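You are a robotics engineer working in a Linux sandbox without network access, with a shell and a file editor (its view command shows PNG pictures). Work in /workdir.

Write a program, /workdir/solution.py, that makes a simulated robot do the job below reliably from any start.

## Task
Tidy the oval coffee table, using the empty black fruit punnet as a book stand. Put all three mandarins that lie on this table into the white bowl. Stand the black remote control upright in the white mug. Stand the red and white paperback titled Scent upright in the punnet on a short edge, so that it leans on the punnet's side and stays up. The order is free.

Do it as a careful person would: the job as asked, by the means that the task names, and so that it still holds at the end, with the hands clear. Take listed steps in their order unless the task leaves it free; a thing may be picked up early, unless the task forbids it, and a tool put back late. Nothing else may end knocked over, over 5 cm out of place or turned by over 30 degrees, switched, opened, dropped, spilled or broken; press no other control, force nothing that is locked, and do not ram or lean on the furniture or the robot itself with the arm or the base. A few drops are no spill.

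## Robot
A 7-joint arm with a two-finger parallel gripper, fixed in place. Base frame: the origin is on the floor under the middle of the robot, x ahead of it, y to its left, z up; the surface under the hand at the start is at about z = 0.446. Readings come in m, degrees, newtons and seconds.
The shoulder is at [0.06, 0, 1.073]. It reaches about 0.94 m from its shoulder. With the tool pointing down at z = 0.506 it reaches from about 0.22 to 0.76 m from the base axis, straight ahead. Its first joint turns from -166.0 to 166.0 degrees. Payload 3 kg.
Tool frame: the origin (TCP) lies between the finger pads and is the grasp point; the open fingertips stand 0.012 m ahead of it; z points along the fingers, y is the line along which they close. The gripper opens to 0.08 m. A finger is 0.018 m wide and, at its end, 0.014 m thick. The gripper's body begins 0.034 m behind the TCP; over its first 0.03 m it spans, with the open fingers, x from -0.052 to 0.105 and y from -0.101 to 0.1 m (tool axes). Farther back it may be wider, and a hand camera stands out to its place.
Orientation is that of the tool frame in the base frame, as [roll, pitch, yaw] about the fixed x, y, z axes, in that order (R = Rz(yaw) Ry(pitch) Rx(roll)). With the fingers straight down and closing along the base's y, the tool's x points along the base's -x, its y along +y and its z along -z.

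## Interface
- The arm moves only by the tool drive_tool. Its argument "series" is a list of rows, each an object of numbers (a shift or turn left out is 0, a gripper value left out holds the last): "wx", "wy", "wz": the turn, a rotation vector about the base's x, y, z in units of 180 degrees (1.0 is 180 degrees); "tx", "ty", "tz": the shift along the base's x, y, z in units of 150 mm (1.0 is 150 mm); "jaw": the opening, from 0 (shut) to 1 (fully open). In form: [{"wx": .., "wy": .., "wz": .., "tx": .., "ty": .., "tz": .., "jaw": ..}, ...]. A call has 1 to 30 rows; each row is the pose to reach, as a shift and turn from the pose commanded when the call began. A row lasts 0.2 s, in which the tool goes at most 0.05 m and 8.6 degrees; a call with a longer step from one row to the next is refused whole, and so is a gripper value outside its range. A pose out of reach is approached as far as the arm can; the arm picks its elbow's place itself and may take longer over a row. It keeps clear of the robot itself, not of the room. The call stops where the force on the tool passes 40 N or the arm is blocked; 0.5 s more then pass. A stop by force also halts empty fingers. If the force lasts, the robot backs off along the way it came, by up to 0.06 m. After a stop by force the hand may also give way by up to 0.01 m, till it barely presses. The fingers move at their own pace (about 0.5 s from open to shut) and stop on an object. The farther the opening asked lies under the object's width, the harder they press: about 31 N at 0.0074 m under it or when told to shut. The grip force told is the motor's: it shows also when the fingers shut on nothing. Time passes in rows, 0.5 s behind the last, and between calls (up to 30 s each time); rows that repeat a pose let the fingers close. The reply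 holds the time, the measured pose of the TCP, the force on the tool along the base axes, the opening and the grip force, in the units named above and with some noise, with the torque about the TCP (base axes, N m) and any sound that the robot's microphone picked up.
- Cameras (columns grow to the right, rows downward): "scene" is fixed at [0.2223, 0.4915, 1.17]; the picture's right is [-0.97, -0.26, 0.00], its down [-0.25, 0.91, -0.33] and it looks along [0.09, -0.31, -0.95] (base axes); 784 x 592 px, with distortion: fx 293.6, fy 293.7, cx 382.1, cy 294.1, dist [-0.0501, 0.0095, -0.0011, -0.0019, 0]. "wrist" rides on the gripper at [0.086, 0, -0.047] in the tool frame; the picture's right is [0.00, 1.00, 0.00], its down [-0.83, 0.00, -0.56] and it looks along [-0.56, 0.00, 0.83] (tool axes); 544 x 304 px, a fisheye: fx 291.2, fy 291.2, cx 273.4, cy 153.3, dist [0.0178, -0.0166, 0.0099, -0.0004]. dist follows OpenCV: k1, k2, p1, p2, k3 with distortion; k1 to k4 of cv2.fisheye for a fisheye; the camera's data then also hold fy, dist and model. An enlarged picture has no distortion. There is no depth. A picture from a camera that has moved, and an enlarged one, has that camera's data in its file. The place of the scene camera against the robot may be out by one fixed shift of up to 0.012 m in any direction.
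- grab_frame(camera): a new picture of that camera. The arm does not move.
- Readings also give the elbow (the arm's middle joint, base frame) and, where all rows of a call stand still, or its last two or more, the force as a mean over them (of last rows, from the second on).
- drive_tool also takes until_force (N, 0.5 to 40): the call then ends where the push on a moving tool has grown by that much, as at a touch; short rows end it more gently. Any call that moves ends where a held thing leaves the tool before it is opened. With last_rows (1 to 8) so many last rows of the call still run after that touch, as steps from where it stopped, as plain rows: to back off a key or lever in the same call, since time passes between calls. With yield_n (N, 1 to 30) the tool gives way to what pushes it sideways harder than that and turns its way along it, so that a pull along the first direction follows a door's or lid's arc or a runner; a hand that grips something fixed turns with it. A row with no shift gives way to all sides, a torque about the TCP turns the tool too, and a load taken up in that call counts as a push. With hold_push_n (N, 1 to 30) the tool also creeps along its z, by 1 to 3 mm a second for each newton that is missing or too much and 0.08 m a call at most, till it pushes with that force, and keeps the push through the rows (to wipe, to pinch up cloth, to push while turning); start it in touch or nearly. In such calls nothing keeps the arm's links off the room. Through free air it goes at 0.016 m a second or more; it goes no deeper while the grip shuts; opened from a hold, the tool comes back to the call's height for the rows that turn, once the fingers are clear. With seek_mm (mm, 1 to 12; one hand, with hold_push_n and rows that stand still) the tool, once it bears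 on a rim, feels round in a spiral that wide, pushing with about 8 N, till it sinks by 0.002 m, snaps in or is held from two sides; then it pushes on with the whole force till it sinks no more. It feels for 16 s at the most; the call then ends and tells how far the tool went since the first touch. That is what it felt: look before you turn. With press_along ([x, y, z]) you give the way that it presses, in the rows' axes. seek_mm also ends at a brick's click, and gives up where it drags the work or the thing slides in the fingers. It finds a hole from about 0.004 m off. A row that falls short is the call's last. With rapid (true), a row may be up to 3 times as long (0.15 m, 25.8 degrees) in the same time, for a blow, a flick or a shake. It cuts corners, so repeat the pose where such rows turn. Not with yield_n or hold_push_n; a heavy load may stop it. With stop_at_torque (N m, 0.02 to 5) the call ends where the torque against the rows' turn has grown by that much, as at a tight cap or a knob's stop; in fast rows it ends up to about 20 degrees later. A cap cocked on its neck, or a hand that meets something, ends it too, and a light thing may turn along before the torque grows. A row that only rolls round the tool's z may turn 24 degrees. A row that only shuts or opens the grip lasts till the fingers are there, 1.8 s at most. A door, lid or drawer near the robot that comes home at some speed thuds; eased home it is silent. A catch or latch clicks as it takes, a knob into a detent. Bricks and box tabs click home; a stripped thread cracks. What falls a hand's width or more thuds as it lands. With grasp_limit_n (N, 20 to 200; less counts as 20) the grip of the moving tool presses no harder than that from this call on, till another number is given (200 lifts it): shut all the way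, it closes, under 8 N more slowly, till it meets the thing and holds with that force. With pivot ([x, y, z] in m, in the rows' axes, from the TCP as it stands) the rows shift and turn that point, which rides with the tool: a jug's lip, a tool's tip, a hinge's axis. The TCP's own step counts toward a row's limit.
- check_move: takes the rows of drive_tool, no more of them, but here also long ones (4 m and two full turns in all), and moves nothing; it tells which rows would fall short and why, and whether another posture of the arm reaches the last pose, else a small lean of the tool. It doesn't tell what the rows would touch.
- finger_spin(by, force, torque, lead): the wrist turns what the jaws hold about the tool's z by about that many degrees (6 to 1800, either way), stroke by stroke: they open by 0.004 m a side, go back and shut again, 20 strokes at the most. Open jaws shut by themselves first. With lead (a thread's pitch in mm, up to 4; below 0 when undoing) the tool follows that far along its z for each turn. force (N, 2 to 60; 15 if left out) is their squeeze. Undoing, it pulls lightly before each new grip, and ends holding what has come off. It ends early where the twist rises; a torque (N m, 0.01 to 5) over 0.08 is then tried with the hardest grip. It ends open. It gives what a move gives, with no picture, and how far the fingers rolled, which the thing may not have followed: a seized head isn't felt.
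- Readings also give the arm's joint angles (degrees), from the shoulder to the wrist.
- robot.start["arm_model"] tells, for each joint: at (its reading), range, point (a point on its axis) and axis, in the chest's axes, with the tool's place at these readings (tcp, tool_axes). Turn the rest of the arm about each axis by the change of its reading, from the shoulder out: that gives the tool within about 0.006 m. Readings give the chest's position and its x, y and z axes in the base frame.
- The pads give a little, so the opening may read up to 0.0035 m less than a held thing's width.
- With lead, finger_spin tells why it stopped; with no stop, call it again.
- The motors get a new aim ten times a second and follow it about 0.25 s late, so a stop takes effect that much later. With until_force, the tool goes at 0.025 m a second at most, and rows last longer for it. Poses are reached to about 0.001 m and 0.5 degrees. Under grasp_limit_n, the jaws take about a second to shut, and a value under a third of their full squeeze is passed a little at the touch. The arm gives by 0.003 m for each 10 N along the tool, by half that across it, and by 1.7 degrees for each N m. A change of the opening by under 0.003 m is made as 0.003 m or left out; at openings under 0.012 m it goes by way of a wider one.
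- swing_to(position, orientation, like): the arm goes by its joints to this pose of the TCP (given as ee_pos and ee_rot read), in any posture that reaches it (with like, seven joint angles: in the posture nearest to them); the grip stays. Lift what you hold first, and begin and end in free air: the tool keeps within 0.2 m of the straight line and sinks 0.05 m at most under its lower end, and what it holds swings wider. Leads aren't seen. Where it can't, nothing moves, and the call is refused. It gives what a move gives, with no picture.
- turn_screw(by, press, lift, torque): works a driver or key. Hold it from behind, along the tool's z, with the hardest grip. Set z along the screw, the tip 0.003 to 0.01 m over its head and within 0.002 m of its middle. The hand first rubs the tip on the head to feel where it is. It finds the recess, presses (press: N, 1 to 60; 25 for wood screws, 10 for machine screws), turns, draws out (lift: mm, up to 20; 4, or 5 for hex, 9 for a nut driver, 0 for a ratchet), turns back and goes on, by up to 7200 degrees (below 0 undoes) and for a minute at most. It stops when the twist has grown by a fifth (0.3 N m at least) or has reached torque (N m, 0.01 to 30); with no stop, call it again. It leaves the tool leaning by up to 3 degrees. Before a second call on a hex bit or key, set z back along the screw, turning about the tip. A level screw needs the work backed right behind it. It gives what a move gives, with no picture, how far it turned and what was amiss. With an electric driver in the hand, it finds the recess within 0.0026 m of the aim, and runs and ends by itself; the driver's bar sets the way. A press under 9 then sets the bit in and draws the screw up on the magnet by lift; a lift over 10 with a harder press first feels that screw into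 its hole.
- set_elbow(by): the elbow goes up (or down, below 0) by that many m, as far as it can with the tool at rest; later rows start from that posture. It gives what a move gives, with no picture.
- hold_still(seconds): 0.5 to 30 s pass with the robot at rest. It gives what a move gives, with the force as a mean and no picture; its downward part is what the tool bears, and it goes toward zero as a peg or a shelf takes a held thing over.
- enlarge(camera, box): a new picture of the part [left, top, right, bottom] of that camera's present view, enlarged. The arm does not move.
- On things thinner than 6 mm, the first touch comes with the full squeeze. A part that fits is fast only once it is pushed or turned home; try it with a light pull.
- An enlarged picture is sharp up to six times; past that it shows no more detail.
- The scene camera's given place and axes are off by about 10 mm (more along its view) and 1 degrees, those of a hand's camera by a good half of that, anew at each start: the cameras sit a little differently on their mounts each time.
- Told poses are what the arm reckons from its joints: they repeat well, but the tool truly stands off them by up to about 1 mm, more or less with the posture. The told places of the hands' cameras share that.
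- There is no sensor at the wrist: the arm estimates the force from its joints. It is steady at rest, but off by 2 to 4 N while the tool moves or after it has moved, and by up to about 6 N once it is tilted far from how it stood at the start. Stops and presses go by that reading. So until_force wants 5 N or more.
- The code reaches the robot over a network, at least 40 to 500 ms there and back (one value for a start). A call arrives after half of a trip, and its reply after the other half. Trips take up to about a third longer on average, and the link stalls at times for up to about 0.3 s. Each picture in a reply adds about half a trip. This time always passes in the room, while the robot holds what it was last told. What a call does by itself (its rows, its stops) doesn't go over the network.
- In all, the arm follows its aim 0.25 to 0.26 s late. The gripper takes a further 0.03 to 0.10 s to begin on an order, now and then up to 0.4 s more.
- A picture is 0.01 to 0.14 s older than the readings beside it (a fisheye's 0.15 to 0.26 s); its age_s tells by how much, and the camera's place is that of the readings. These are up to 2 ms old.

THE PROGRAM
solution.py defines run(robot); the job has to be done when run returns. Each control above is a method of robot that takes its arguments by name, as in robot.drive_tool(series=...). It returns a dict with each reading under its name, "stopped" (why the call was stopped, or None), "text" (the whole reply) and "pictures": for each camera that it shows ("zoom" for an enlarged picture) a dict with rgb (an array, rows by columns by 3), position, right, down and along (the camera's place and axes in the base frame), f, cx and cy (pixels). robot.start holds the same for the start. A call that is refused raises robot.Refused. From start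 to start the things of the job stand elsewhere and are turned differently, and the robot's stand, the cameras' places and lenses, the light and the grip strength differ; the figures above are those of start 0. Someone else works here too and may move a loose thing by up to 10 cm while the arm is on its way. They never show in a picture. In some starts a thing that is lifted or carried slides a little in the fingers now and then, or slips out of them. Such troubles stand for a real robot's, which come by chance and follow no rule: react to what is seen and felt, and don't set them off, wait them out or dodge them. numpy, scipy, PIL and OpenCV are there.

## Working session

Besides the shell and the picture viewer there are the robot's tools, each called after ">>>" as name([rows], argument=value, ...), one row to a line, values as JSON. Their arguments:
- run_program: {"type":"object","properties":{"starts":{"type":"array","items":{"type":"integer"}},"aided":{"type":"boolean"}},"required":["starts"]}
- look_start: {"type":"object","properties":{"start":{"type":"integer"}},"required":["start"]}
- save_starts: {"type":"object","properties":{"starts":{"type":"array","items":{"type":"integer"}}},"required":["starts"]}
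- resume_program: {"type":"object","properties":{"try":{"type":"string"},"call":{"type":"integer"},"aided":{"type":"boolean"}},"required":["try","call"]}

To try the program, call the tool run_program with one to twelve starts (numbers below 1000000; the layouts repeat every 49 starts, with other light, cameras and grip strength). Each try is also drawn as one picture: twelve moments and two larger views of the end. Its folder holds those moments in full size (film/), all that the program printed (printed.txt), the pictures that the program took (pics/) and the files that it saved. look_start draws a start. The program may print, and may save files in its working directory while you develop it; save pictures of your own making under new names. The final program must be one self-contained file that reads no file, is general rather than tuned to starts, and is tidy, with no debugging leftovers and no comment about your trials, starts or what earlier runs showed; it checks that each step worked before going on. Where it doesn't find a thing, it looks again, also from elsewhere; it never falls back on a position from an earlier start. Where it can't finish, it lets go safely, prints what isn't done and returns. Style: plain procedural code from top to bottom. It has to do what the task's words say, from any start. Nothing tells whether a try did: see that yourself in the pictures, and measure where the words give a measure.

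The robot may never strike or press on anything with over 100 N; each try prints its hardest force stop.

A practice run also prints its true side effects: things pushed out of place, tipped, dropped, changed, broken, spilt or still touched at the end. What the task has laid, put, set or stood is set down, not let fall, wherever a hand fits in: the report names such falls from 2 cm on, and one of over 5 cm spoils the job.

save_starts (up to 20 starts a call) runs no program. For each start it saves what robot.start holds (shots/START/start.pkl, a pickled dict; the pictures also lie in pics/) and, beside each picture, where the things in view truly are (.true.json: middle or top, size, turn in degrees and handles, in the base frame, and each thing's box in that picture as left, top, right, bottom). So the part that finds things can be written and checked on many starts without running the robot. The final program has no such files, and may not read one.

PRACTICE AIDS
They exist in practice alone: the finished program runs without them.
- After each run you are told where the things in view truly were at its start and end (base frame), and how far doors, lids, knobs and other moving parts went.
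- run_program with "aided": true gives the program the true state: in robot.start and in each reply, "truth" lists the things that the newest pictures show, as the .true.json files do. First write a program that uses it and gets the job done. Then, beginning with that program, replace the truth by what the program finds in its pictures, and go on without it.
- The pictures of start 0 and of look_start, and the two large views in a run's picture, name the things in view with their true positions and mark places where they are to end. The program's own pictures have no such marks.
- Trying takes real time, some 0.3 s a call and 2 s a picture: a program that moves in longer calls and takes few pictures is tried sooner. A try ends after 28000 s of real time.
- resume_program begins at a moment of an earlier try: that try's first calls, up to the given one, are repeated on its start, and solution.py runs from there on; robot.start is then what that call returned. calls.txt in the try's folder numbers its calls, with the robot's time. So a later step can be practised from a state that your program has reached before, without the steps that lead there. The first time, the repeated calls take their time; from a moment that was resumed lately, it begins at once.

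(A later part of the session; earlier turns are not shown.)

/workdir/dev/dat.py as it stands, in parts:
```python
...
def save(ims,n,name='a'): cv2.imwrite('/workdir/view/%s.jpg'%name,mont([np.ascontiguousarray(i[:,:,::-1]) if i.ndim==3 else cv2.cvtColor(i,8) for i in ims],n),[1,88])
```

```bash
cd /workdir && head -c 2500 runs/045_start731876/calls.txt; echo; echo ......; sed -n 215,310p runs/045_start731876/calls.txt | cut -c1-220
```

```text
1 1.3 s drive_tool
2 3.1 s swing_to
3 5.5 s swing_to
4 6.7 s hold_still
5 6.9 s grab_frame
6 9.1 s swing_to
7 10.3 s hold_still
8 10.5 s grab_frame
9 12.4 s swing_to
10 13.6 s hold_still
11 13.8 s grab_frame
12 15.5 s swing_to
13 16.6 s hold_still
14 16.8 s grab_frame
15 22.3 s swing_to
16 23.5 s hold_still
17 23.6 s grab_frame
18 25.7 s swing_to
19 27.6 s swing_to
20 28.8 s hold_still
21 29.0 s grab_frame
22 31.1 s swing_to
23 32.3 s hold_still
24 32.5 s grab_frame
25 40.4 s swing_to
26 41.6 s hold_still
27 41.8 s grab_frame
28 43.5 s swing_to
29 44.7 s hold_still
30 44.9 s grab_frame
31 46.4 s swing_to
32 47.6 s hold_still
33 47.8 s grab_frame
34 72.3 s drive_tool
35 74.2 s swing_to
36 76.2 s swing_to
37 78.4 s drive_tool
38 80.4 s drive_tool
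39 84.9 s drive_tool
40 86.6 s drive_tool
41 91.6 s drive_tool
42 93.5 s swing_to
43 95.4 s swing_to
44 96.6 s hold_still
45 96.8 s grab_frame
46 98.6 s drive_tool
47 100.5 s drive_tool
48 103.0 s drive_tool
49 104.3 s drive_tool
50 107.0 s drive_tool
51 108.3 s drive_tool
52 109.8 s drive_tool
53 110.9 s drive_tool
54 112.4 s drive_tool
55 114.4 s swing_to
56 116.5 s swing_to
57 117.6 s hold_still
58 117.8 s grab_frame
59 119.5 s swing_to
60 120.7 s hold_still
61 120.9 s grab_frame
62 122.6 s swing_to
63 123.8 s hold_still
64 123.9 s grab_frame
65 130.5 s drive_tool
66 132.3 s swing_to
67 134.3 s swing_to
68 135.5 s hold_still
69 135.7 s grab_frame
70 137.3 s drive_tool
71 139.6 s drive_tool
72 140.9 s drive_tool
73 142.6 s drive_tool
74 144.9 s swing_to
75 146.1 s hold_still
76 146.3 s grab_frame
77 147.9 s drive_tool
78 152.4 s drive_tool
79 154.6 s drive_tool
80 156.4 s drive_tool
81 157.5 s hold_still
82 157.7 s grab_frame
83 159.5 s drive_tool
84 161.2 s drive_tool
85 162.7 s drive_tool
86 163.9 s drive_tool
87 165.8 s swing_to
88 167.5 s swing_to
89 168.7 s hold_still
90 168.9 s grab_frame
91 170.6 s swing_to
92 171.8 s hold_still
93 171.9 s grab_frame
94 173.6 s swing_to
95 174.8 s hold_still
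96 175.0 s grab_frame
97 180.9 s drive_tool
98 182.8 s swing_to
99 184.6 s swing_to
100 185.8 s hold_still
101 185.9 s grab_frame
102 187.5 s drive_tool
103 189.8 s drive_tool
104 191.6 s drive_tool
105 193.3 s drive_tool
106 195.9 s swing_to
107 197.6 s swing_to
108 199.5 s swing_to
109 200.7 s hold_still
110 200.8 s grab_frame
111 202.3 s drive_tool
112 206.8 s drive_tool
113 209.1 s drive_tool
114 210.8 s drive_tool
115 211.9 s hold_still
116 212.1 s grab_frame
117 213.5 s drive_tool
118 215.2 s drive_tool
119 216.7 
......
215 366.4 s drive_tool
216 368.8 s swing_to
217 370.7 s swing_to
218 372.4 s swing_to
219 373.6 s hold_still
220 373.8 s grab_frame
221 375.6 s swing_to
222 377.6 s swing_to
223 379.6 s swing_to
224 380.9 s hold_still
225 381.0 s grab_frame
226 383.2 s swing_to
227 385.5 s swing_to
228 386.9 s swing_to
229 388.1 s hold_still
230 388.2 s grab_frame
231 389.4 s drive_tool
232 392.9 s drive_tool
233 395.6 s drive_tool
234 397.4 s drive_tool
235 398.6 s hold_still
236 398.8 s grab_frame
237 400.2 s drive_tool
238 401.7 s drive_tool
239 402.7 s drive_tool
240 404.0 s drive_tool
241 406.1 s swing_to
242 408.1 s swing_to
243 410.1 s swing_to
244 411.3 s hold_still
245 411.5 s grab_frame
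246 413.9 s swing_to
247 415.1 s hold_still
248 415.2 s grab_frame
249 416.8 s swing_to
250 418.0 s hold_still
251 418.2 s grab_frame
252 426.7 s drive_tool
253 428.4 s swing_to
254 430.0 s swing_to
255 431.6 s swing_to
256 433.3 s swing_to
257 434.5 s hold_still
258 434.7 s grab_frame
259 437.2 s drive_tool
260 439.5 s drive_tool
261 446.2 s drive_tool
262 452.9 s drive_tool
263 455.4 s drive_tool
264 456.9 s drive_tool
265 458.2 s drive_tool
266 459.5 s drive_tool
267 461.5 s swing_to
268 463.3 s swing_to
269 465.1 s swing_to
270 467.2 s swing_to
271 468.4 s hold_still
272 468.5 s grab_frame
273 470.3 s swing_to
274 471.5 s hold_still
275 471.6 s grab_frame
276 473.8 s swing_to
277 475.0 s hold_still
278 475.2 s grab_frame
279 481.3 s drive_tool
280 483.2 s swing_to
281 485.7 s swing_to
282 487.6 s swing_to
283 488.8 s hold_still
284 488.9 s grab_frame
285 491.8 s drive_tool
286 494.5 s drive_tool
287 497.6 s drive_tool
288 498.9 s drive_tool
289 503.6 s drive_tool
290 505.2 s swing_to
291 506.8 s drive_tool
292 508.6 s swing_to
293 509.8 s hold_still
294 510.0 s grab_frame
295 511.6 s swing_to
296 512.8 s hold_still
297 513.0 s grab_frame
298 515.3 s swing_to
299 516.5 s hold_still
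300 516.7 s grab_frame
301 525.3 s drive_tool
302 527.4 s swing_to
303 529.4 s swing_to
304 531.4 s swing_to
305 532.6 s hold_still
306 532.7 s grab_frame
307 535.0 s drive_tool
308 537.0 s drive_tool
309 538.1 s drive_tool
310 544.8 s drive_tool
```

```bash
cd /workdir && for d in runs/045_start*; do echo "== $d"; grep -n -i -E "thud|left the|leaves|slip|lost|stopp|sound" $d/calls.txt | cut -c1-200 | head -12; done
```

```text
== runs/045_start217265
== runs/045_start2232
== runs/045_start2691
== runs/045_start2741
== runs/045_start2792
== runs/045_start377139
== runs/045_start496111
== runs/045_start587385
== runs/045_start731876
== runs/045_start79319
== runs/045_start80964
== runs/045_start815443
```

```bash
cd /workdir && mkdir -p /tmp/m && python -c "
from PIL import Image, ImageDraw
import glob
ds=sorted(glob.glob('runs/045_start*'))
W,H=480,330
M=Image.new('RGB',(W*4,H*3))
for i,d in enumerate(ds):
    im=Image.open(sorted(glob.glob(d+'/film/*.png'))[-1]).convert('RGB').crop((110,170,445,400)).resize((W,H),Image.LANCZOS)
    ImageDraw.Draw(im).text((4,4),d.split('start')[1],fill=(255,255,0))
    M.paste(im,((i%4)*W,(i//4)*H))
M.save('/tmp/m/ends.png')
"
ls runs/045_start731876/pics | head -20; ls runs/045_start731876/pics | wc -l
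```

```text
000_scene.json
000_scene.png
000_wrist.json
000_wrist.png
006_wrist.json
006_wrist.png
009_wrist.json
009_wrist.png
013_wrist.json
013_wrist.png
016_wrist.json
016_wrist.png
020_wrist.json
020_wrist.png
025_wrist.json
025_wrist.png
028_wrist.json
028_wrist.png
032_wrist.json
032_wrist.png
144
```

View /tmp/m/ends.png

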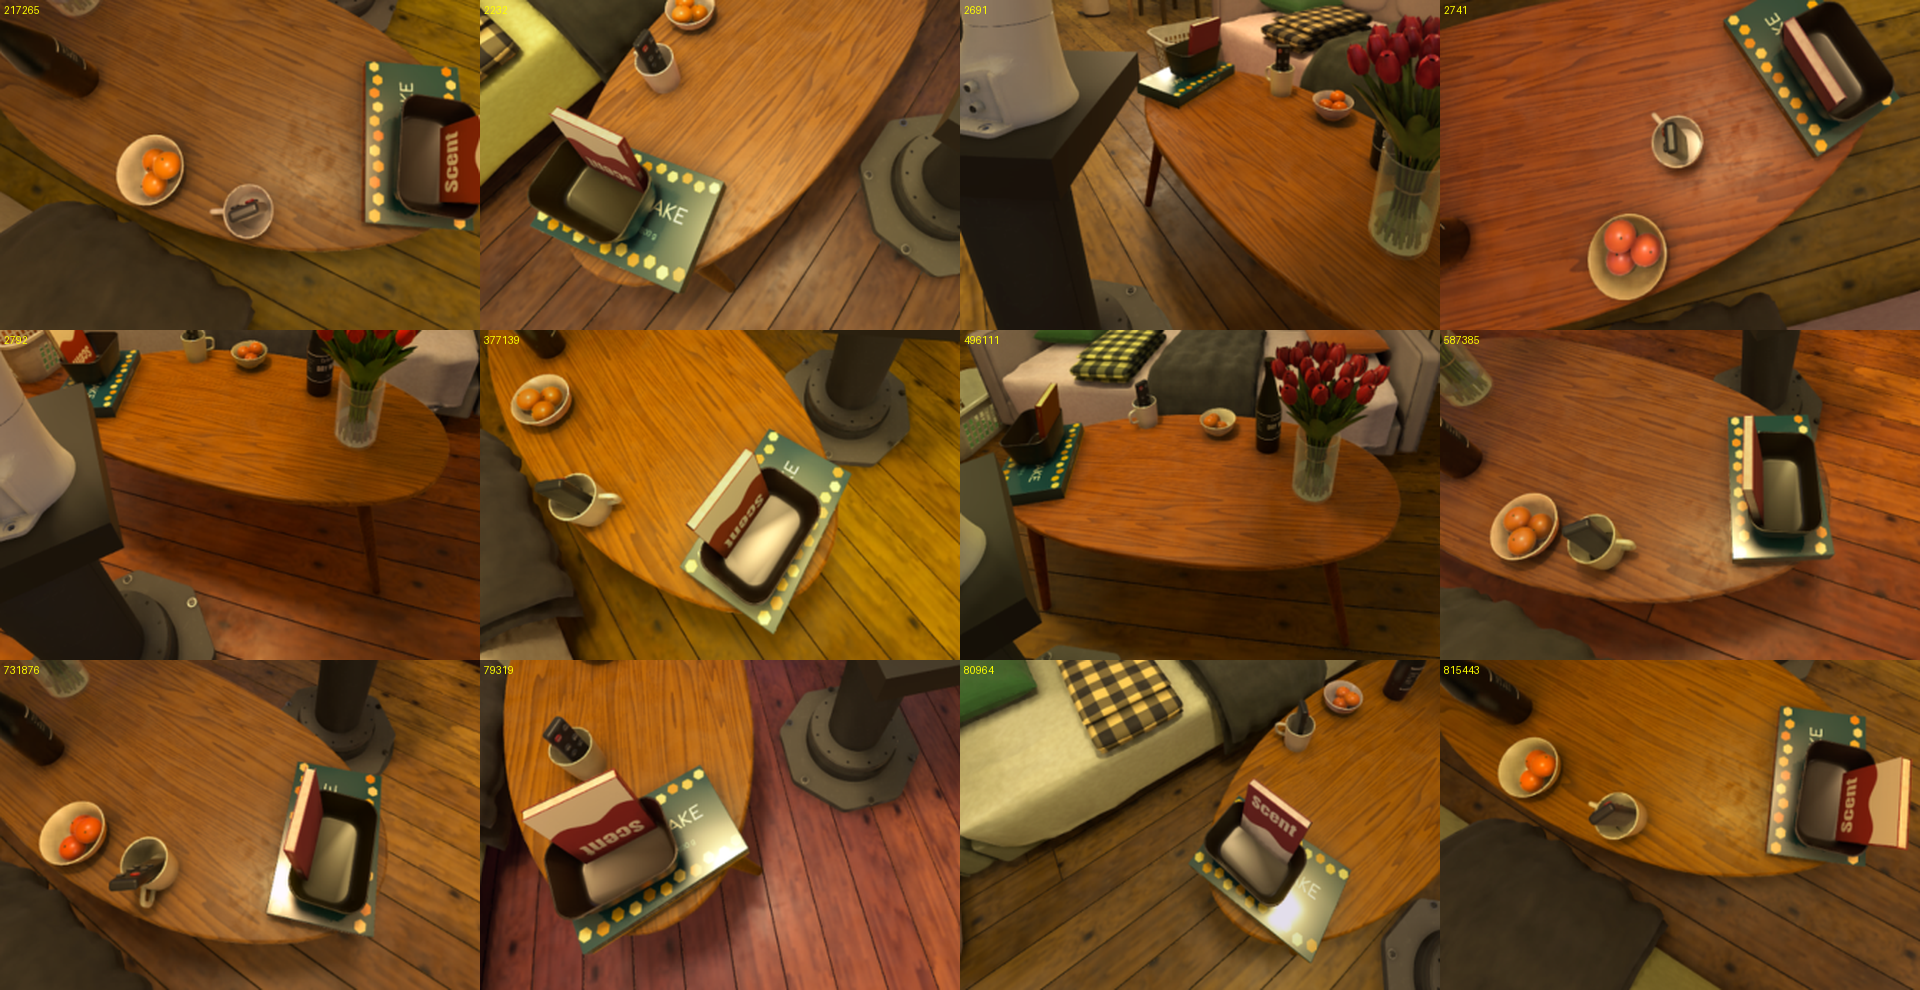

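```bash
cd /workdir && python - <<'E'
import glob
for d in sorted(glob.glob('runs/045_start*')):
    L=[l.split() for l in open(d+'/calls.txt')]
    t=[float(l[1]) for l in L]; k=[l[3] for l in L]
    cuts=[i for i in range(1,len(L)) if k[i-1]=='grab_frame' and t[i]-t[i-1]>4.2]
    print('==',d)
    m={'drive_tool':'d','swing_to':'s','hold_still':'','grab_frame':'P'}
    for a,b in zip(cuts,cuts[1:]+[len(L)]):
        print('   %3d %5.0f %s'%(a+1,t[a],''.join(m.get(x,'?') for x in k[a:b])))
E
sed -n '/^def run/,$p' solution.py
```

```text
== runs/045_start217265
    15    22 sPssPsP
    25    41 sPsPsP
    34    77 dssdddddssPdddddddddssPsPsP
    65   139 dssPddddsdssPsPsP
    86   176 dssPddddsPddddPddddssPsPsP
   118   229 dssPddddssPddddPddddssPsPsP
   151   284 dssPddddsssPddddPddddssPsPsP
   185   342 dssPddddddssPsPsP
   206   376 dsssPddddssssssPsssPsssPddddPddddsssssPsPsP
   257   464 dsssPddddddsssPsPsP
   280   507 dsssPdddddssssssPddddPdddddddssssPsPsP
== runs/045_start2232
    14    21 sPsPssP
    24    41 ssPsPsP
    34    77 dssdddddsPddddsPsPddddPddddssPsPsP
    75   157 dssPddddsPddddPddddssPsPsP
   107   215 ssPddddssPsPsP
   125   247 dssPdddddsssPsPsP
   146   282 dsssPddddsPddddPddddssPsPsP
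   179   341 dssPddddddssPsPsP
   200   377 dssPdddddsssPsPsP
   221   413 dssPddddssssPsssPsssPddddPddddsssssPsPsP
   269   501 dsssPdddddddddddsssPsPsP
   297   579 dssPdddddsssPddddPdddddddssssPsPsP
== runs/045_start2691
    15    20 sPssPsP
    25    38 sPsPsP
    34    72 dssdddddssPdddddddddssPsPsP
    65   130 dssPddddsPddddPddddssPsPsP
    97   177 dssPddddssPddddPddddssPsPsP
   130   226 dssPddddssPddddPddddssPsPsP
   163   274 dssPddddddssPsPsP
   184   303 dsssPddddssssssPssPssPddddPddddssssPsPsP
   232   382 dssPddddddssPsPsP
   253   416 dsssssPdddddssssPddddPdddddddsPsPsP
== runs/045_start2741
    15    23 sPsssssP
    25    42 sPsPsP
    34    74 dssdddddssPdddddddddssPsPsP
    65   138 dssPddddsPddddPddddssPsPsP
    97   193 dssPddddssPddddPddddssPsPsP
   130   249 dssPddddssPddddPddddsssPsPsP
   164   306 dsssPddddddssPsPsP
   186   343 dssPddddssssPssPssPddddPddddssssPsPsP
   231   424 dsssPddddddssPsPsP
   253   464 dssssPdddddssPddddPdddddddssPsPsP
== runs/045_start2792
    14    24 sPsPssP
    24    44 sPsPsP
    33    79 dssdddddssPdddddddddssPsPsP
    64   145 dssPddddsPddddPddddssPsPsP
    96   202 dsssPddddssPddddPddddssPsPsP
   130   261 dssPddddsPddddPddddssPsPsP
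   162   319 dssPddddddssPsPsP
   183   355 dsssPddddssssPsssssPsssssPddddPddddssssPsPsP
   235   451 dsssPddddddddsssPsPsP
   260   508 dssssPdddddssssssPddddPdddddddssssPsPsP
== runs/045_start377139
    14    22 sPsPssP
    24    42 sPsPsP
    33    77 dssdddddssPdddddddddssPsPsP
    64   140 dssPddddssPddddPddddssPsPsP
    97   193 dssPddddssPddddPddddssPsPsP
   130   245 dssPddddssPsPddddPddddssPsPsP
   166   303 dssPddddddsssPsPsP
   188   336 dssPddddssssPsssPsssPddddPddddssssPsPsP
   235   417 dsssPddddddsssPsPsP
   258   454 dsssPdddddssPddddPdddddddssPsPsP
== runs/045_start496111
    14    22 sPssPsP
    24    42 sPsPsP
    33    77 dssdddddssPdddddddddssPsPsP
    64   142 dssPddddssPddddPdsPddddddddssPsPsP
   105   219 dssPddddssPddddPddddssPsPsP
   138   274 dssPddddssPddddPddddssPsPsP
   171   330 dssPddddddssPsPsP
   192   366 dssPddddssssPssPsssPddddPddddssssPsPsP
   238   448 dsssPddddddssPsPsP
   260   485 dsssPdddddssPddddPdddddddssPsPsP
== runs/045_start587385
    14    25 sPssPssP
    25    48 sPsPsP
    34    83 dssdddddssPdddddddddssPsPsP
    65   150 dssPddddsPddddPddddsPsPsP
    96   210 dssPddddsPddddPddddssPsPsP
   128   267 dssPddddssPddddPddddssPsPsP
   161   326 dssPddddssssPsssPsssPddddPddddssssPsPsP
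   208   428 dsssPddddddsssPsPsP
   231   479 dsssPddddddsssPsPsP
   254   524 dsssPdddddssssPssPsssddddPdddddddsssPsPsP
== runs/045_start731876
    15    22 sPssPsP
    25    40 sPsPsP
    34    72 dssdddddssPdddddddddssPsPsP
    65   130 dssPddddsPddddPddddssPsPsP
    97   181 dssPddddsssPddddPddddssPsPsP
   131   236 dsssPddddsssPddddPddddssPsPsP
   166   292 dssPddddddssPsPsP
   187   323 dssPddddsdssPsPsP
   208   356 dsPddddsssPsssPsssPddddPddddsssPsPsP
   252   427 dssssPddddddddssssPsPsP
   279   481 dsssPdddddsdsPsPsP
   301   525 dsssPdddddddsssPsPsP
   325   575 dssPdddddddssPsPsP
   347   622 dsssPdddddssPddddPdddddddsPsPsP
== runs/045_start79319
    14    20 sPssPsP
    24    37 sPsPsP
    33    71 dssdddddsPddddsPddddPddddsssPsPsP
    72   138 dssPddddsPddddPddddssPsPsP
   104   186 dssPddddsPddddPddddssPsPsP
   136   234 dssPddddsssPssPssPddddPddddssPsPsP
   178   300 dssssPddddddddsssPsPsP
   204   354 dsssPdddddsssPddddPdddddddsPsPsP
== runs/045_start80964
    14    21 sPsPssP
    24    42 sPsPsP
    33    76 dssdddddsPdddddddddssPsPsP
    63   139 dssPddddsPddddPddddssPsPsP
    95   192 dssPddddssPddddPddddssPsPsP
   128   248 dssPddddssPddddPddddssPsPsP
   161   304 dssPddddddssPsPsP
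   182   339 dssPddddssssPsssPsssPddddPddddssssPsPsP
   229   420 dsssPddddddsssPsPsP
   252   463 dsssPdddddsssPddddPdddddddssPsPsP
== runs/045_start815443
    15    21 sPssPsP
    25    38 sPsPsP
    34    72 dssdddddssPdddddddddssPsPsP
    65   129 dssPddddsPddddPddddsssPsPsP
    98   180 dsssPddddsssPddddPddddssPsPsP
   133   235 dssPddddssPddddPddddsssPsPsP
   167   286 dssPddddddssPsPsP
   188   318 dssPddddsdssPsPsP
   209   350 dsPddddsssPsssPsssPddddPddddsssPsPsP
   253   425 dssPdddddddsssPsPsP
   276   472 dsssssPddddddssssPsPsP
   302   517 dsssssPdddddsssssPddddPdddddddssssPsPsP
def run(robot):
    job = {"robot": robot, "arm": build_arm(robot.start), "things": {}, "missed": [], "camera slip": np.zeros(6)}
    note_reply(job, robot.start)
    if not first_survey(job):
        unseen = [name for name in STANDING if name not in job["things"]]
        print("Nothing is done, for these were not found: " + ", ".join(unseen) + ".")
        return
    job["bowl home"], tried = job["things"]["bowl"][0], []
    while len(tried) < MOST_STEPS and do_a_step(job, tried):
        survey(job)
    left = shortfalls(job)
    print("Not done: " + "; ".join(left) + "." if left else "The job is done.")
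```

```bash
cd /workdir && python - <<'E'
from PIL import Image, ImageDraw
import glob,os
for d in sorted(glob.glob('runs/045_start*')):
    ps=sorted(glob.glob(d+'/pics/*_wrist.png'))[8:]
    W,H,C=240,134,8
    M=Image.new('RGB',(W*C,H*((len(ps)+C-1)//C)))
    for i,p in enumerate(ps):
        im=Image.open(p).convert('RGB').resize((W,H),Image.LANCZOS)
        ImageDraw.Draw(im).text((3,3),os.path.basename(p)[:3],fill=(0,255,255))
        M.paste(im,((i%C)*W,(i//C)*H))
    M.save('/tmp/m/w%s.png'%d.split('start')[1]); print(d,M.size)
E
```

```text
runs/045_start217265 (1920, 938)
runs/045_start2232 (1920, 938)
runs/045_start2691 (1920, 804)
runs/045_start2741 (1920, 804)
runs/045_start2792 (1920, 804)
runs/045_start377139 (1920, 804)
runs/045_start496111 (1920, 804)
runs/045_start587385 (1920, 804)
runs/045_start731876 (1920, 1072)
runs/045_start79319 (1920, 670)
runs/045_start80964 (1920, 804)
runs/045_start815443 (1920, 938)
```

View /tmp/m/w731876.png

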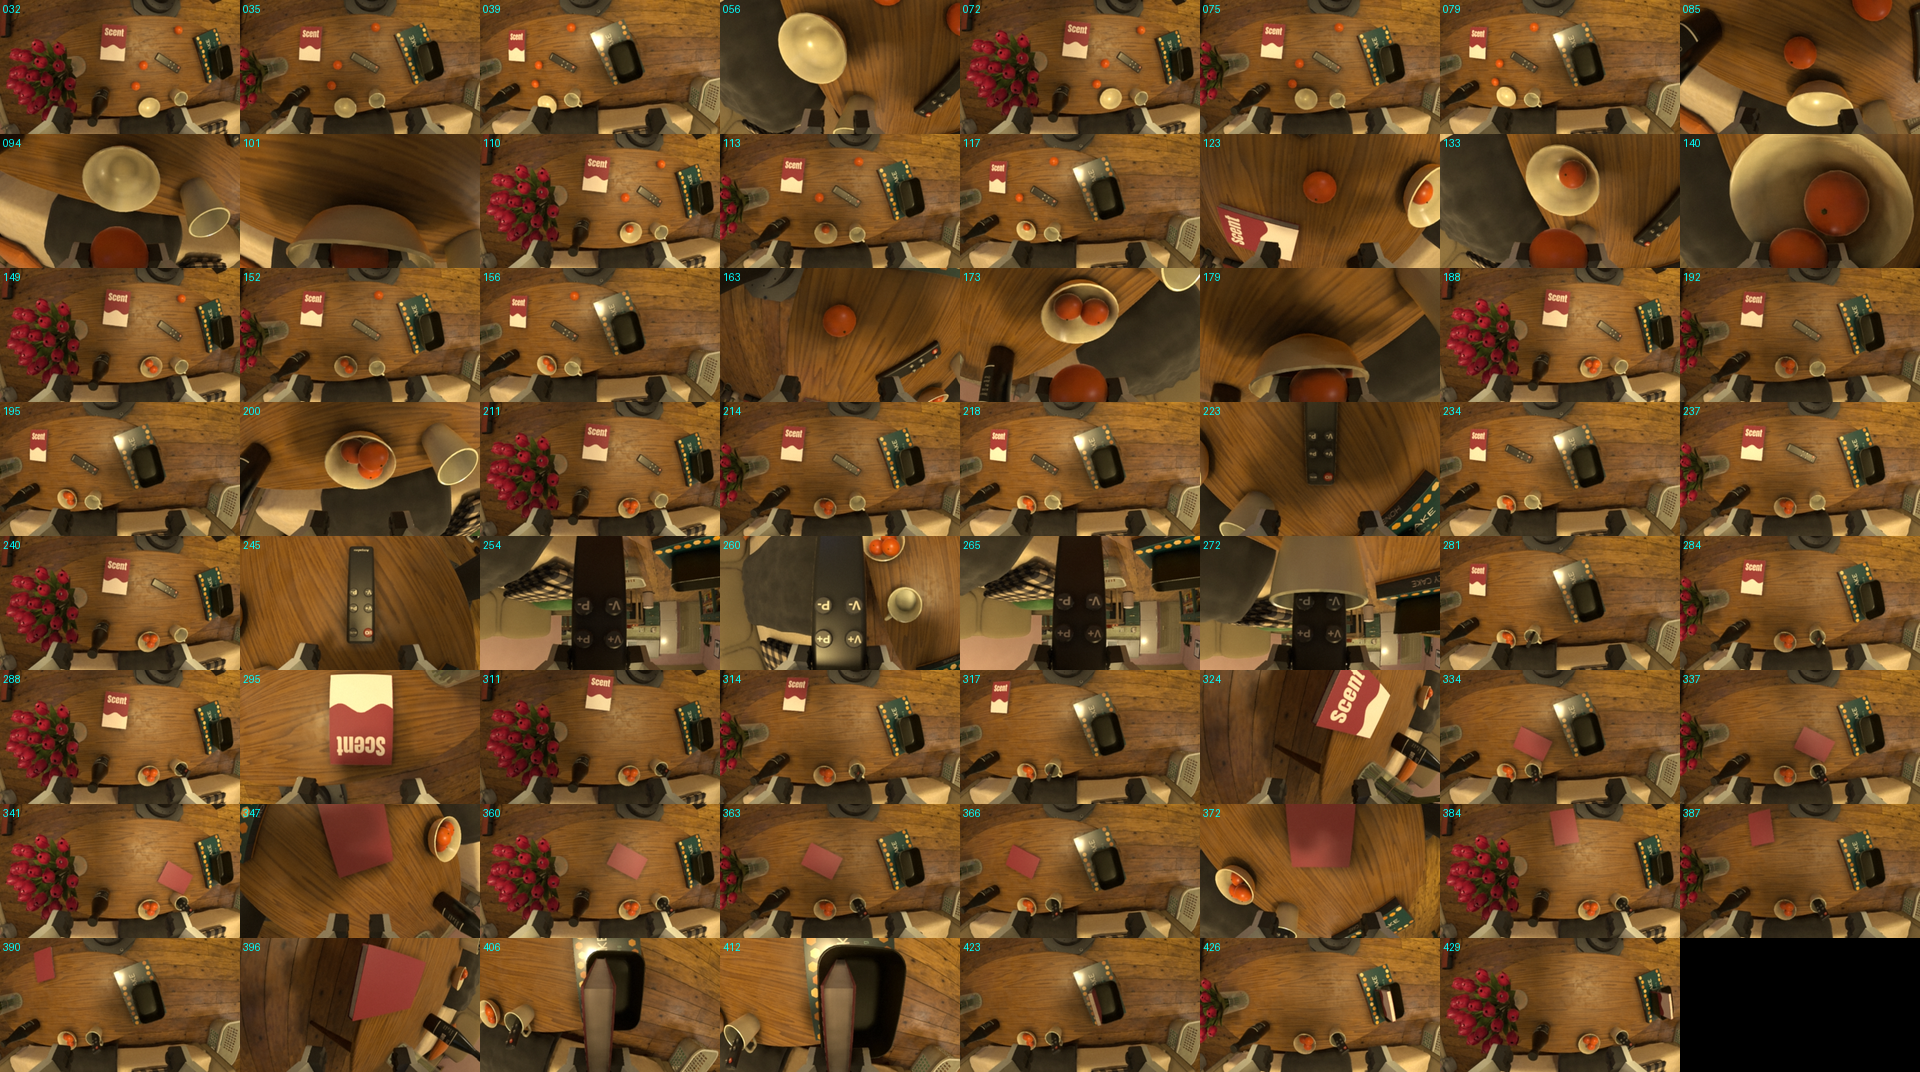

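View /tmp/m/w217265.png

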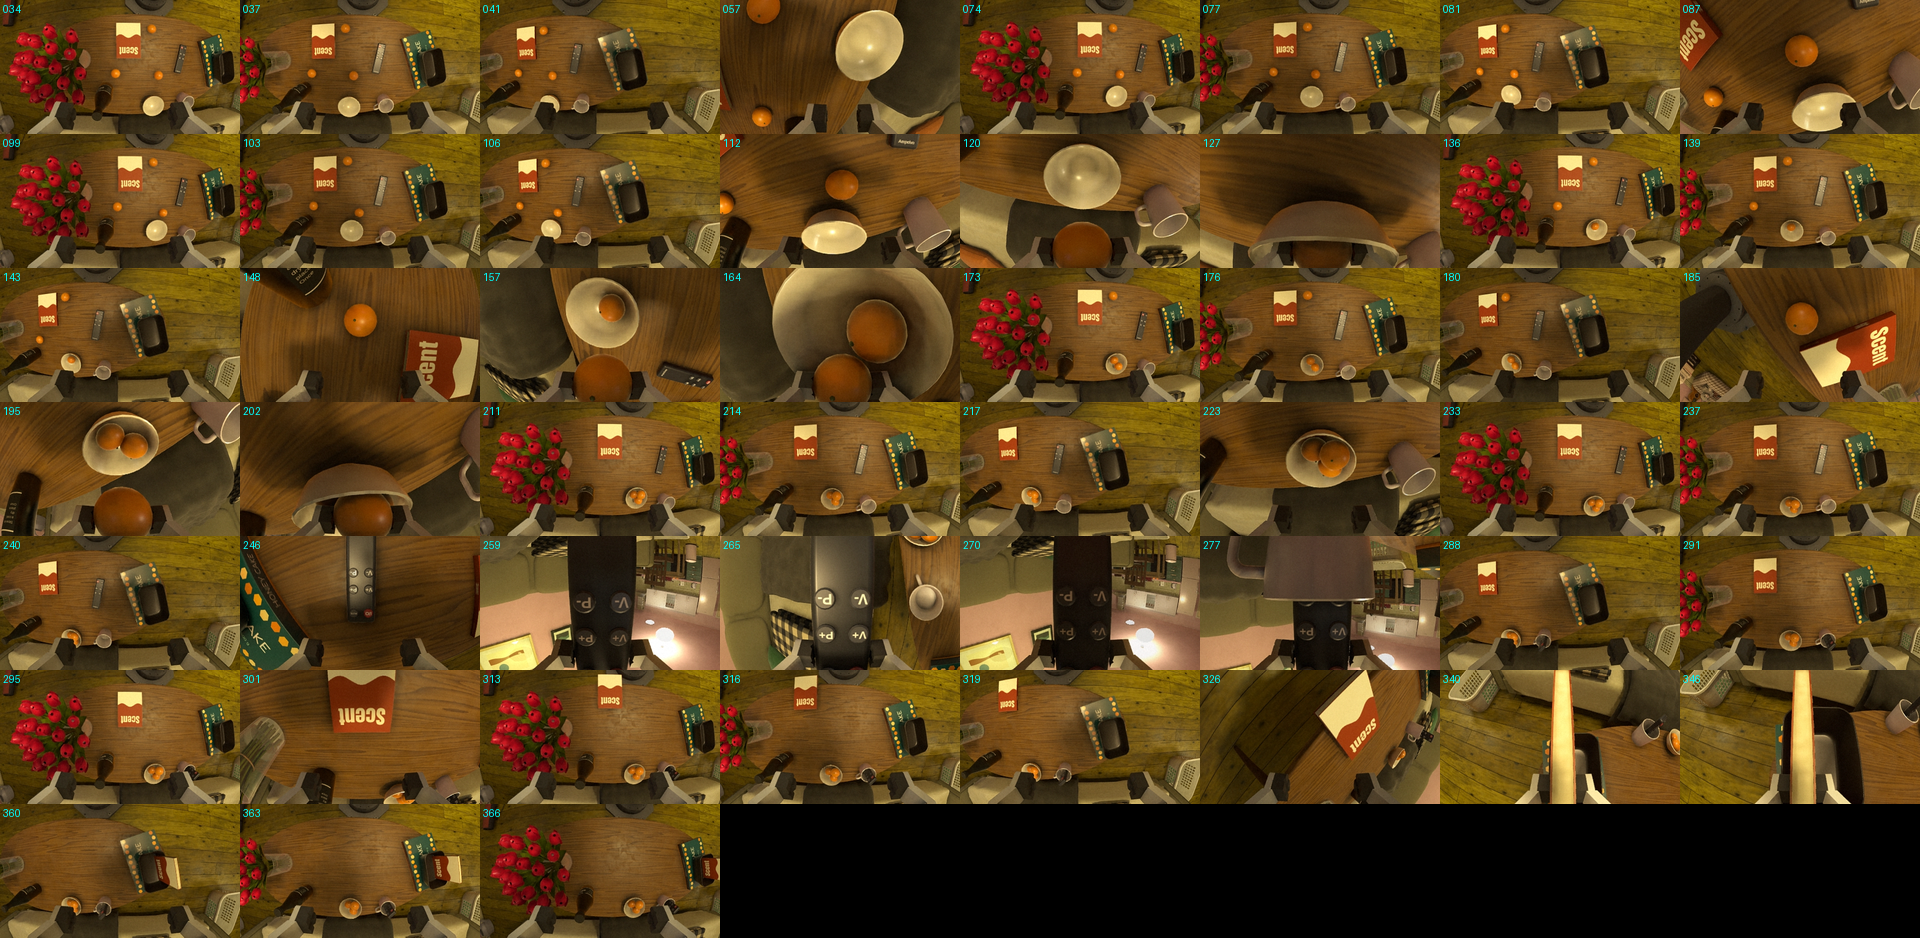

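View /tmp/m/w2232.png

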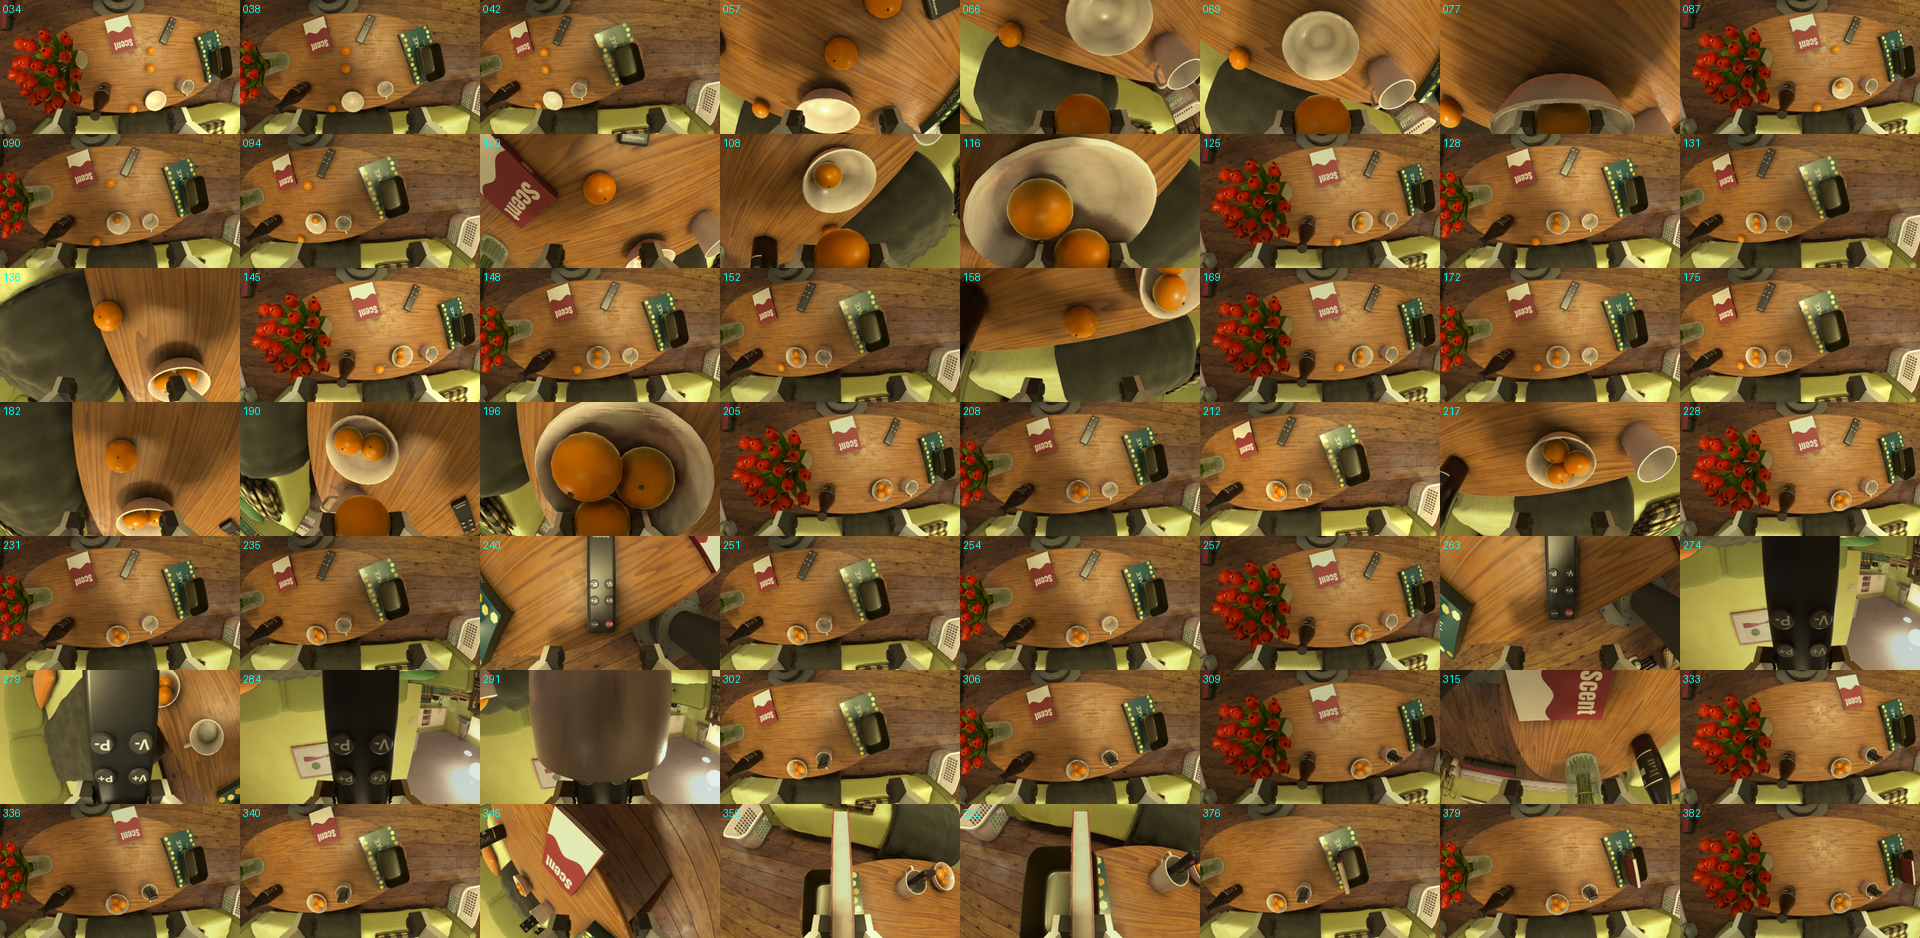

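View /tmp/m/w815443.png

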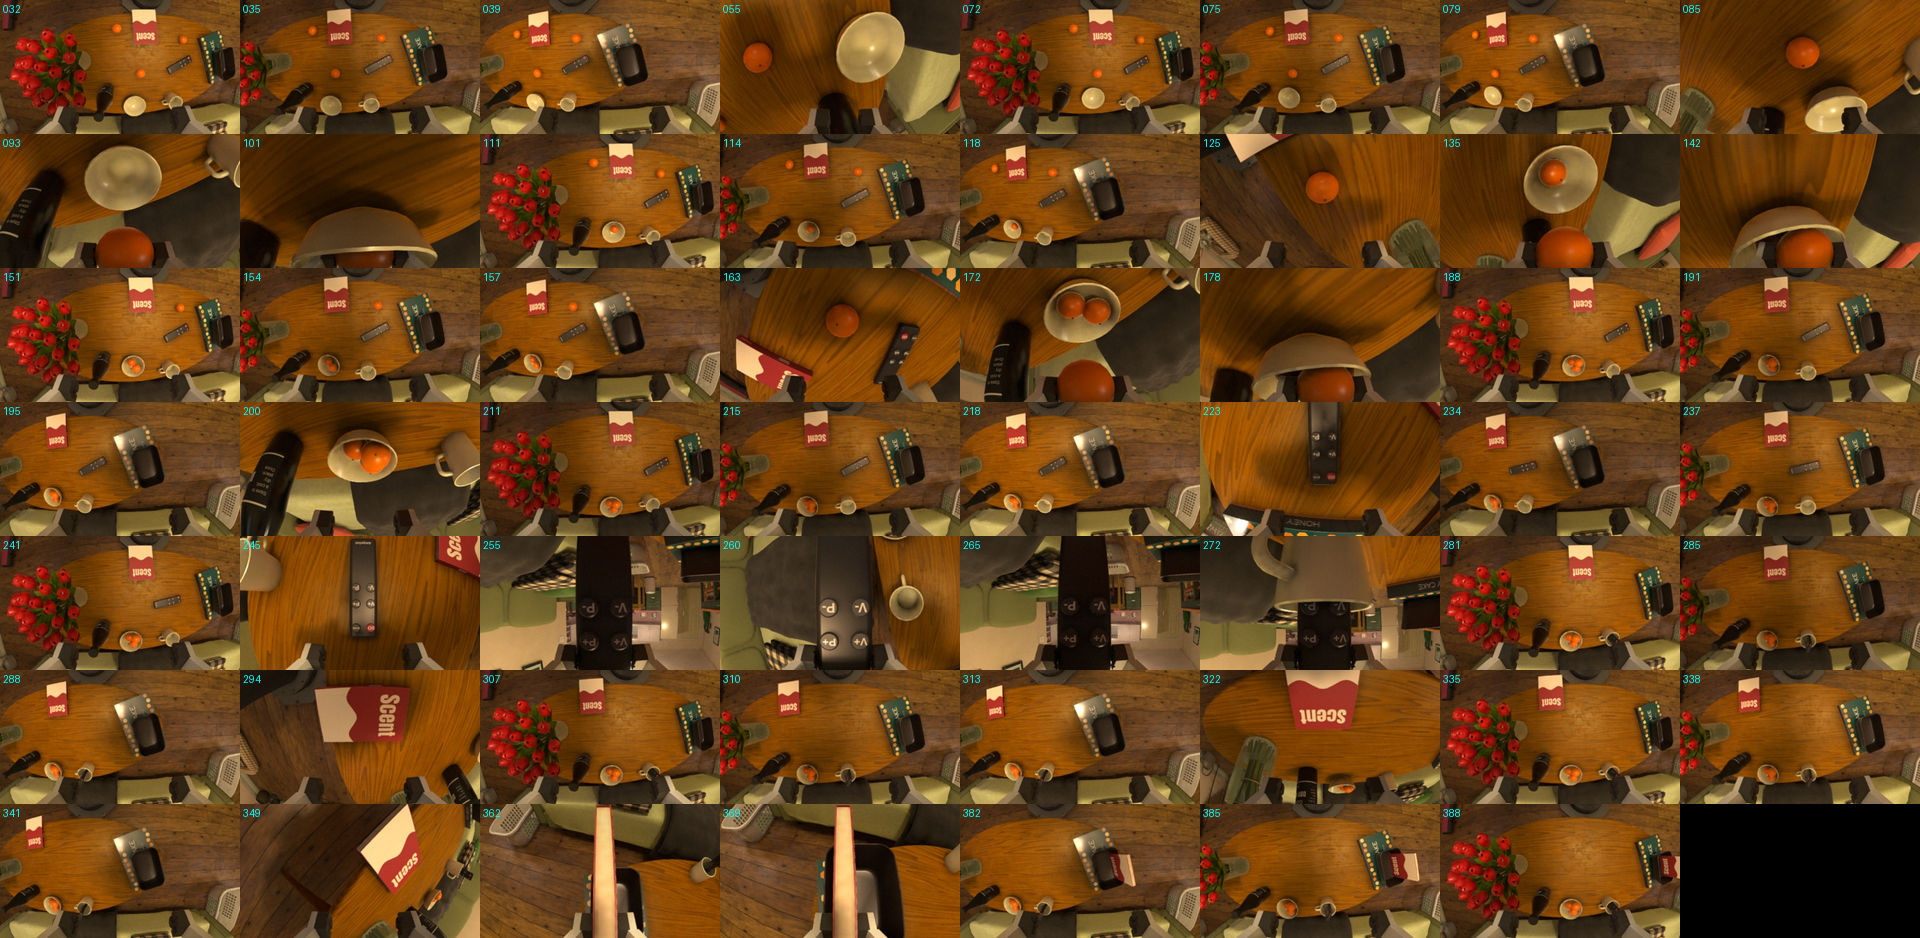

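View /tmp/m/w496111.png

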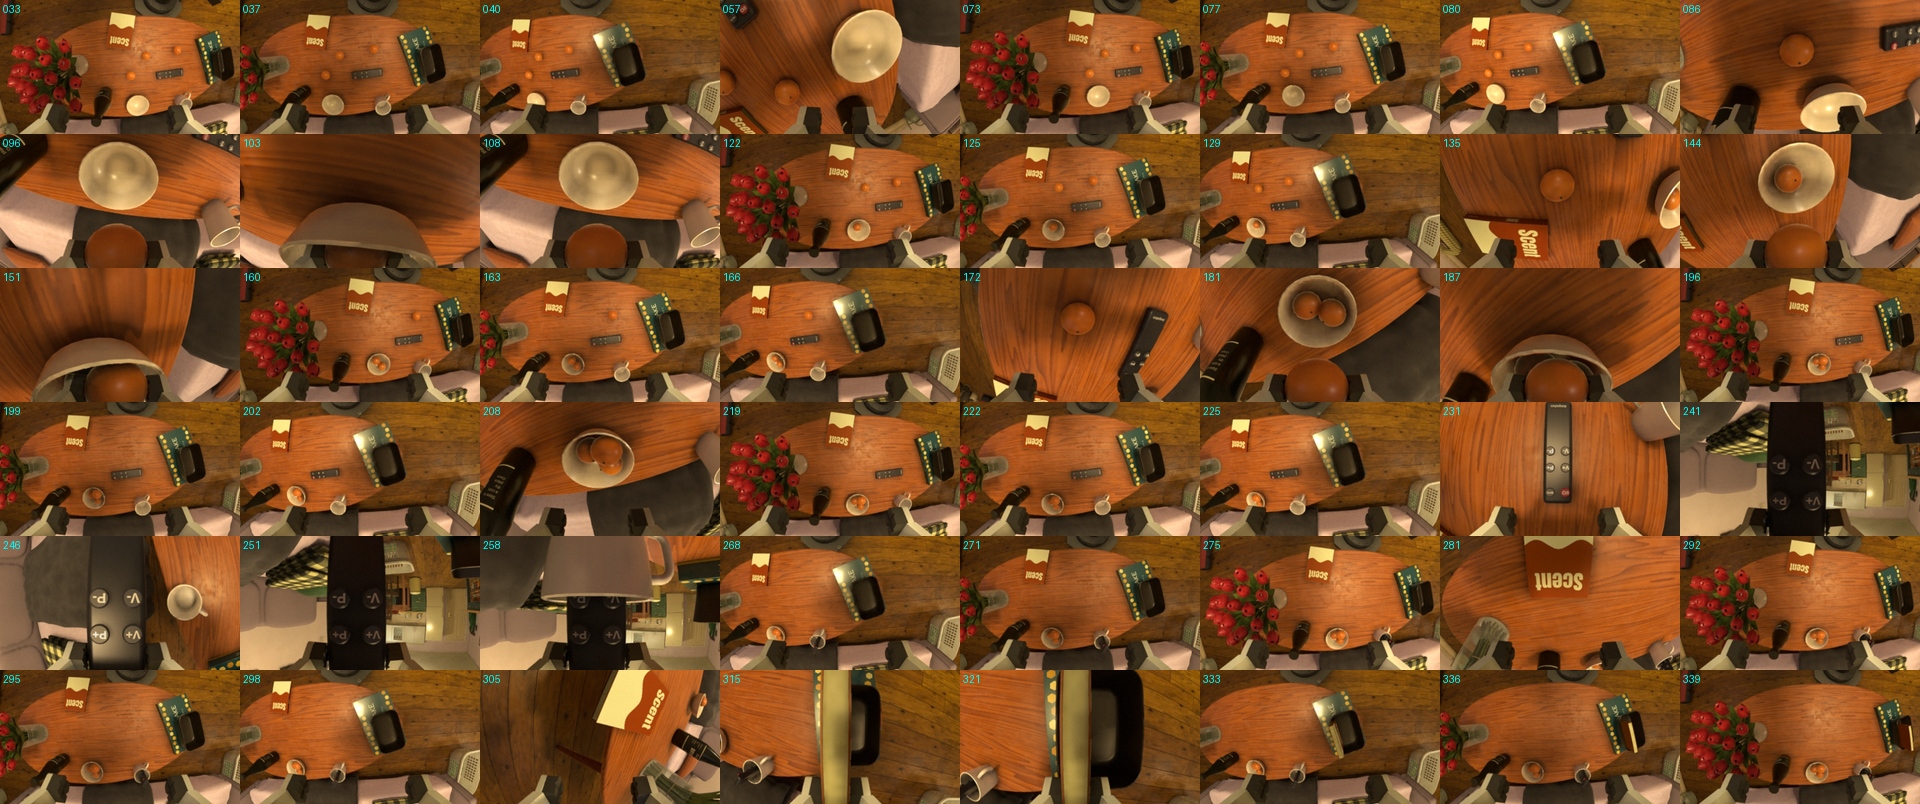

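```bash
cd /workdir && grep -n "^def " solution.py | sed -n 60,200p
```

```text
821:def buttons_end(job, views, place, yaw):
830:def mug_is_filled(job, views):
839:def find(job, views, name, middle=None, reach=0.62):
870:def find_missing(job, views):
886:def take_view(job, load=NOTHING):
893:def viewpoint(job, target, distance, bearing, lean, axes, aside=0.0):
901:def look_from(job, spots, load=NOTHING):
908:def look_at(job, name, load):
922:def still_there(job, name, load):
933:def overviews(job, table, spots):
946:def survey(job, views=None):
966:def find_table(job):
985:def touch_table(job):
1003:def first_survey(job):
1023:def close_in(job, name, ways, detail, opening, load=NOTHING, but=()):
1049:def ease_to(job, *poses):
1054:def feel_down(job, pose, reach):
1059:def leave(job, *poses):
1065:def withdraw(job, opening, by=0.07):
1071:def holds(job, width):
1076:def take(job, poses, width, force):
1088:def lower_into(job, name, ways, held, width, load, reach, but=()):
1109:def put_back(job, plan, grasp, width, load):
1124:def loose_mandarins(job):
1130:def placed_mandarins(job):
1134:def upright_hands(job, place):
1142:def mandarin_ways(job, name, _):
1156:def bowl_ways(job, name, _):
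1188:def mandarin_to_bowl(job, name):
1207:def hook_ways(job, name, _):
1225:def hook_mandarin(job, name):
1235:def bowl_too_far(job):
1246:def free_goals(job, goals):
1253:def pull_ways(job, name, detail):
1270:def slide_bowl(job, goals):
1288:def push_ways(job, name, goals):
1304:def near_home(job):
1310:def bowl_lane(job):
1319:def aside_ways(job, name, lane):
1332:def move_aside(job, name):
1340:def pull_bowl(job, name):
1354:def return_bowl(job, name):
1374:def lying(name, place, yaw):
1379:def standing(name, foot, face, end):
1384:def flat_balls(name, grip=(np.zeros(3), np.eye(3))):
1392:def slide_gaps(job, name, places, yaws):
1399:def close_in_to_slide(job, name, goals, slides, ways, grips, opening):
1416:def slide_paths(job, name, goal):
1434:def slide_ways(job, name, goal):
1449:def turn_remote(job, grips):
1464:def remote_grip(end, pitch):
1470:def remote_droop(job, end, pitch):
1486:def mug_ways(job, name, held):
1496:def remote_ways(job, name, grips):
1507:def pick_remote(job, target, ways, *details):
1530:def remote_to_mug(job, _):
1540:def rake_moves(job, name):
1556:def rake_ways(job, name, held):
1575:def rake_mandarin(job, name):
1591:def book_grip(end, side, aside, skew):
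1597:def punnet_ways(job, name, held):
1612:def book_grips(job):
1626:def scoop_ways(job, name, grips):
1651:def shove_path(job, lie, leg):
1661:def shove_ways(job, name, leg):
1683:def shoves(job, name, lie, stops):
1697:def shove_book(job, name, grips):
1721:def scoop_book(job, name, grips):
1741:def book_frame(job, name):
1751:def top_ways(job, name, grips):
1762:def drag_ways(job, name, _):
1784:def drag_book(job, name):
1794:def pick_book(job, name):
1806:def book_to_punnet(job, name):
1830:def next_steps(job):
1850:def do_a_step(job, tried):
1866:def shortfalls(job):
1876:def run(robot):
```

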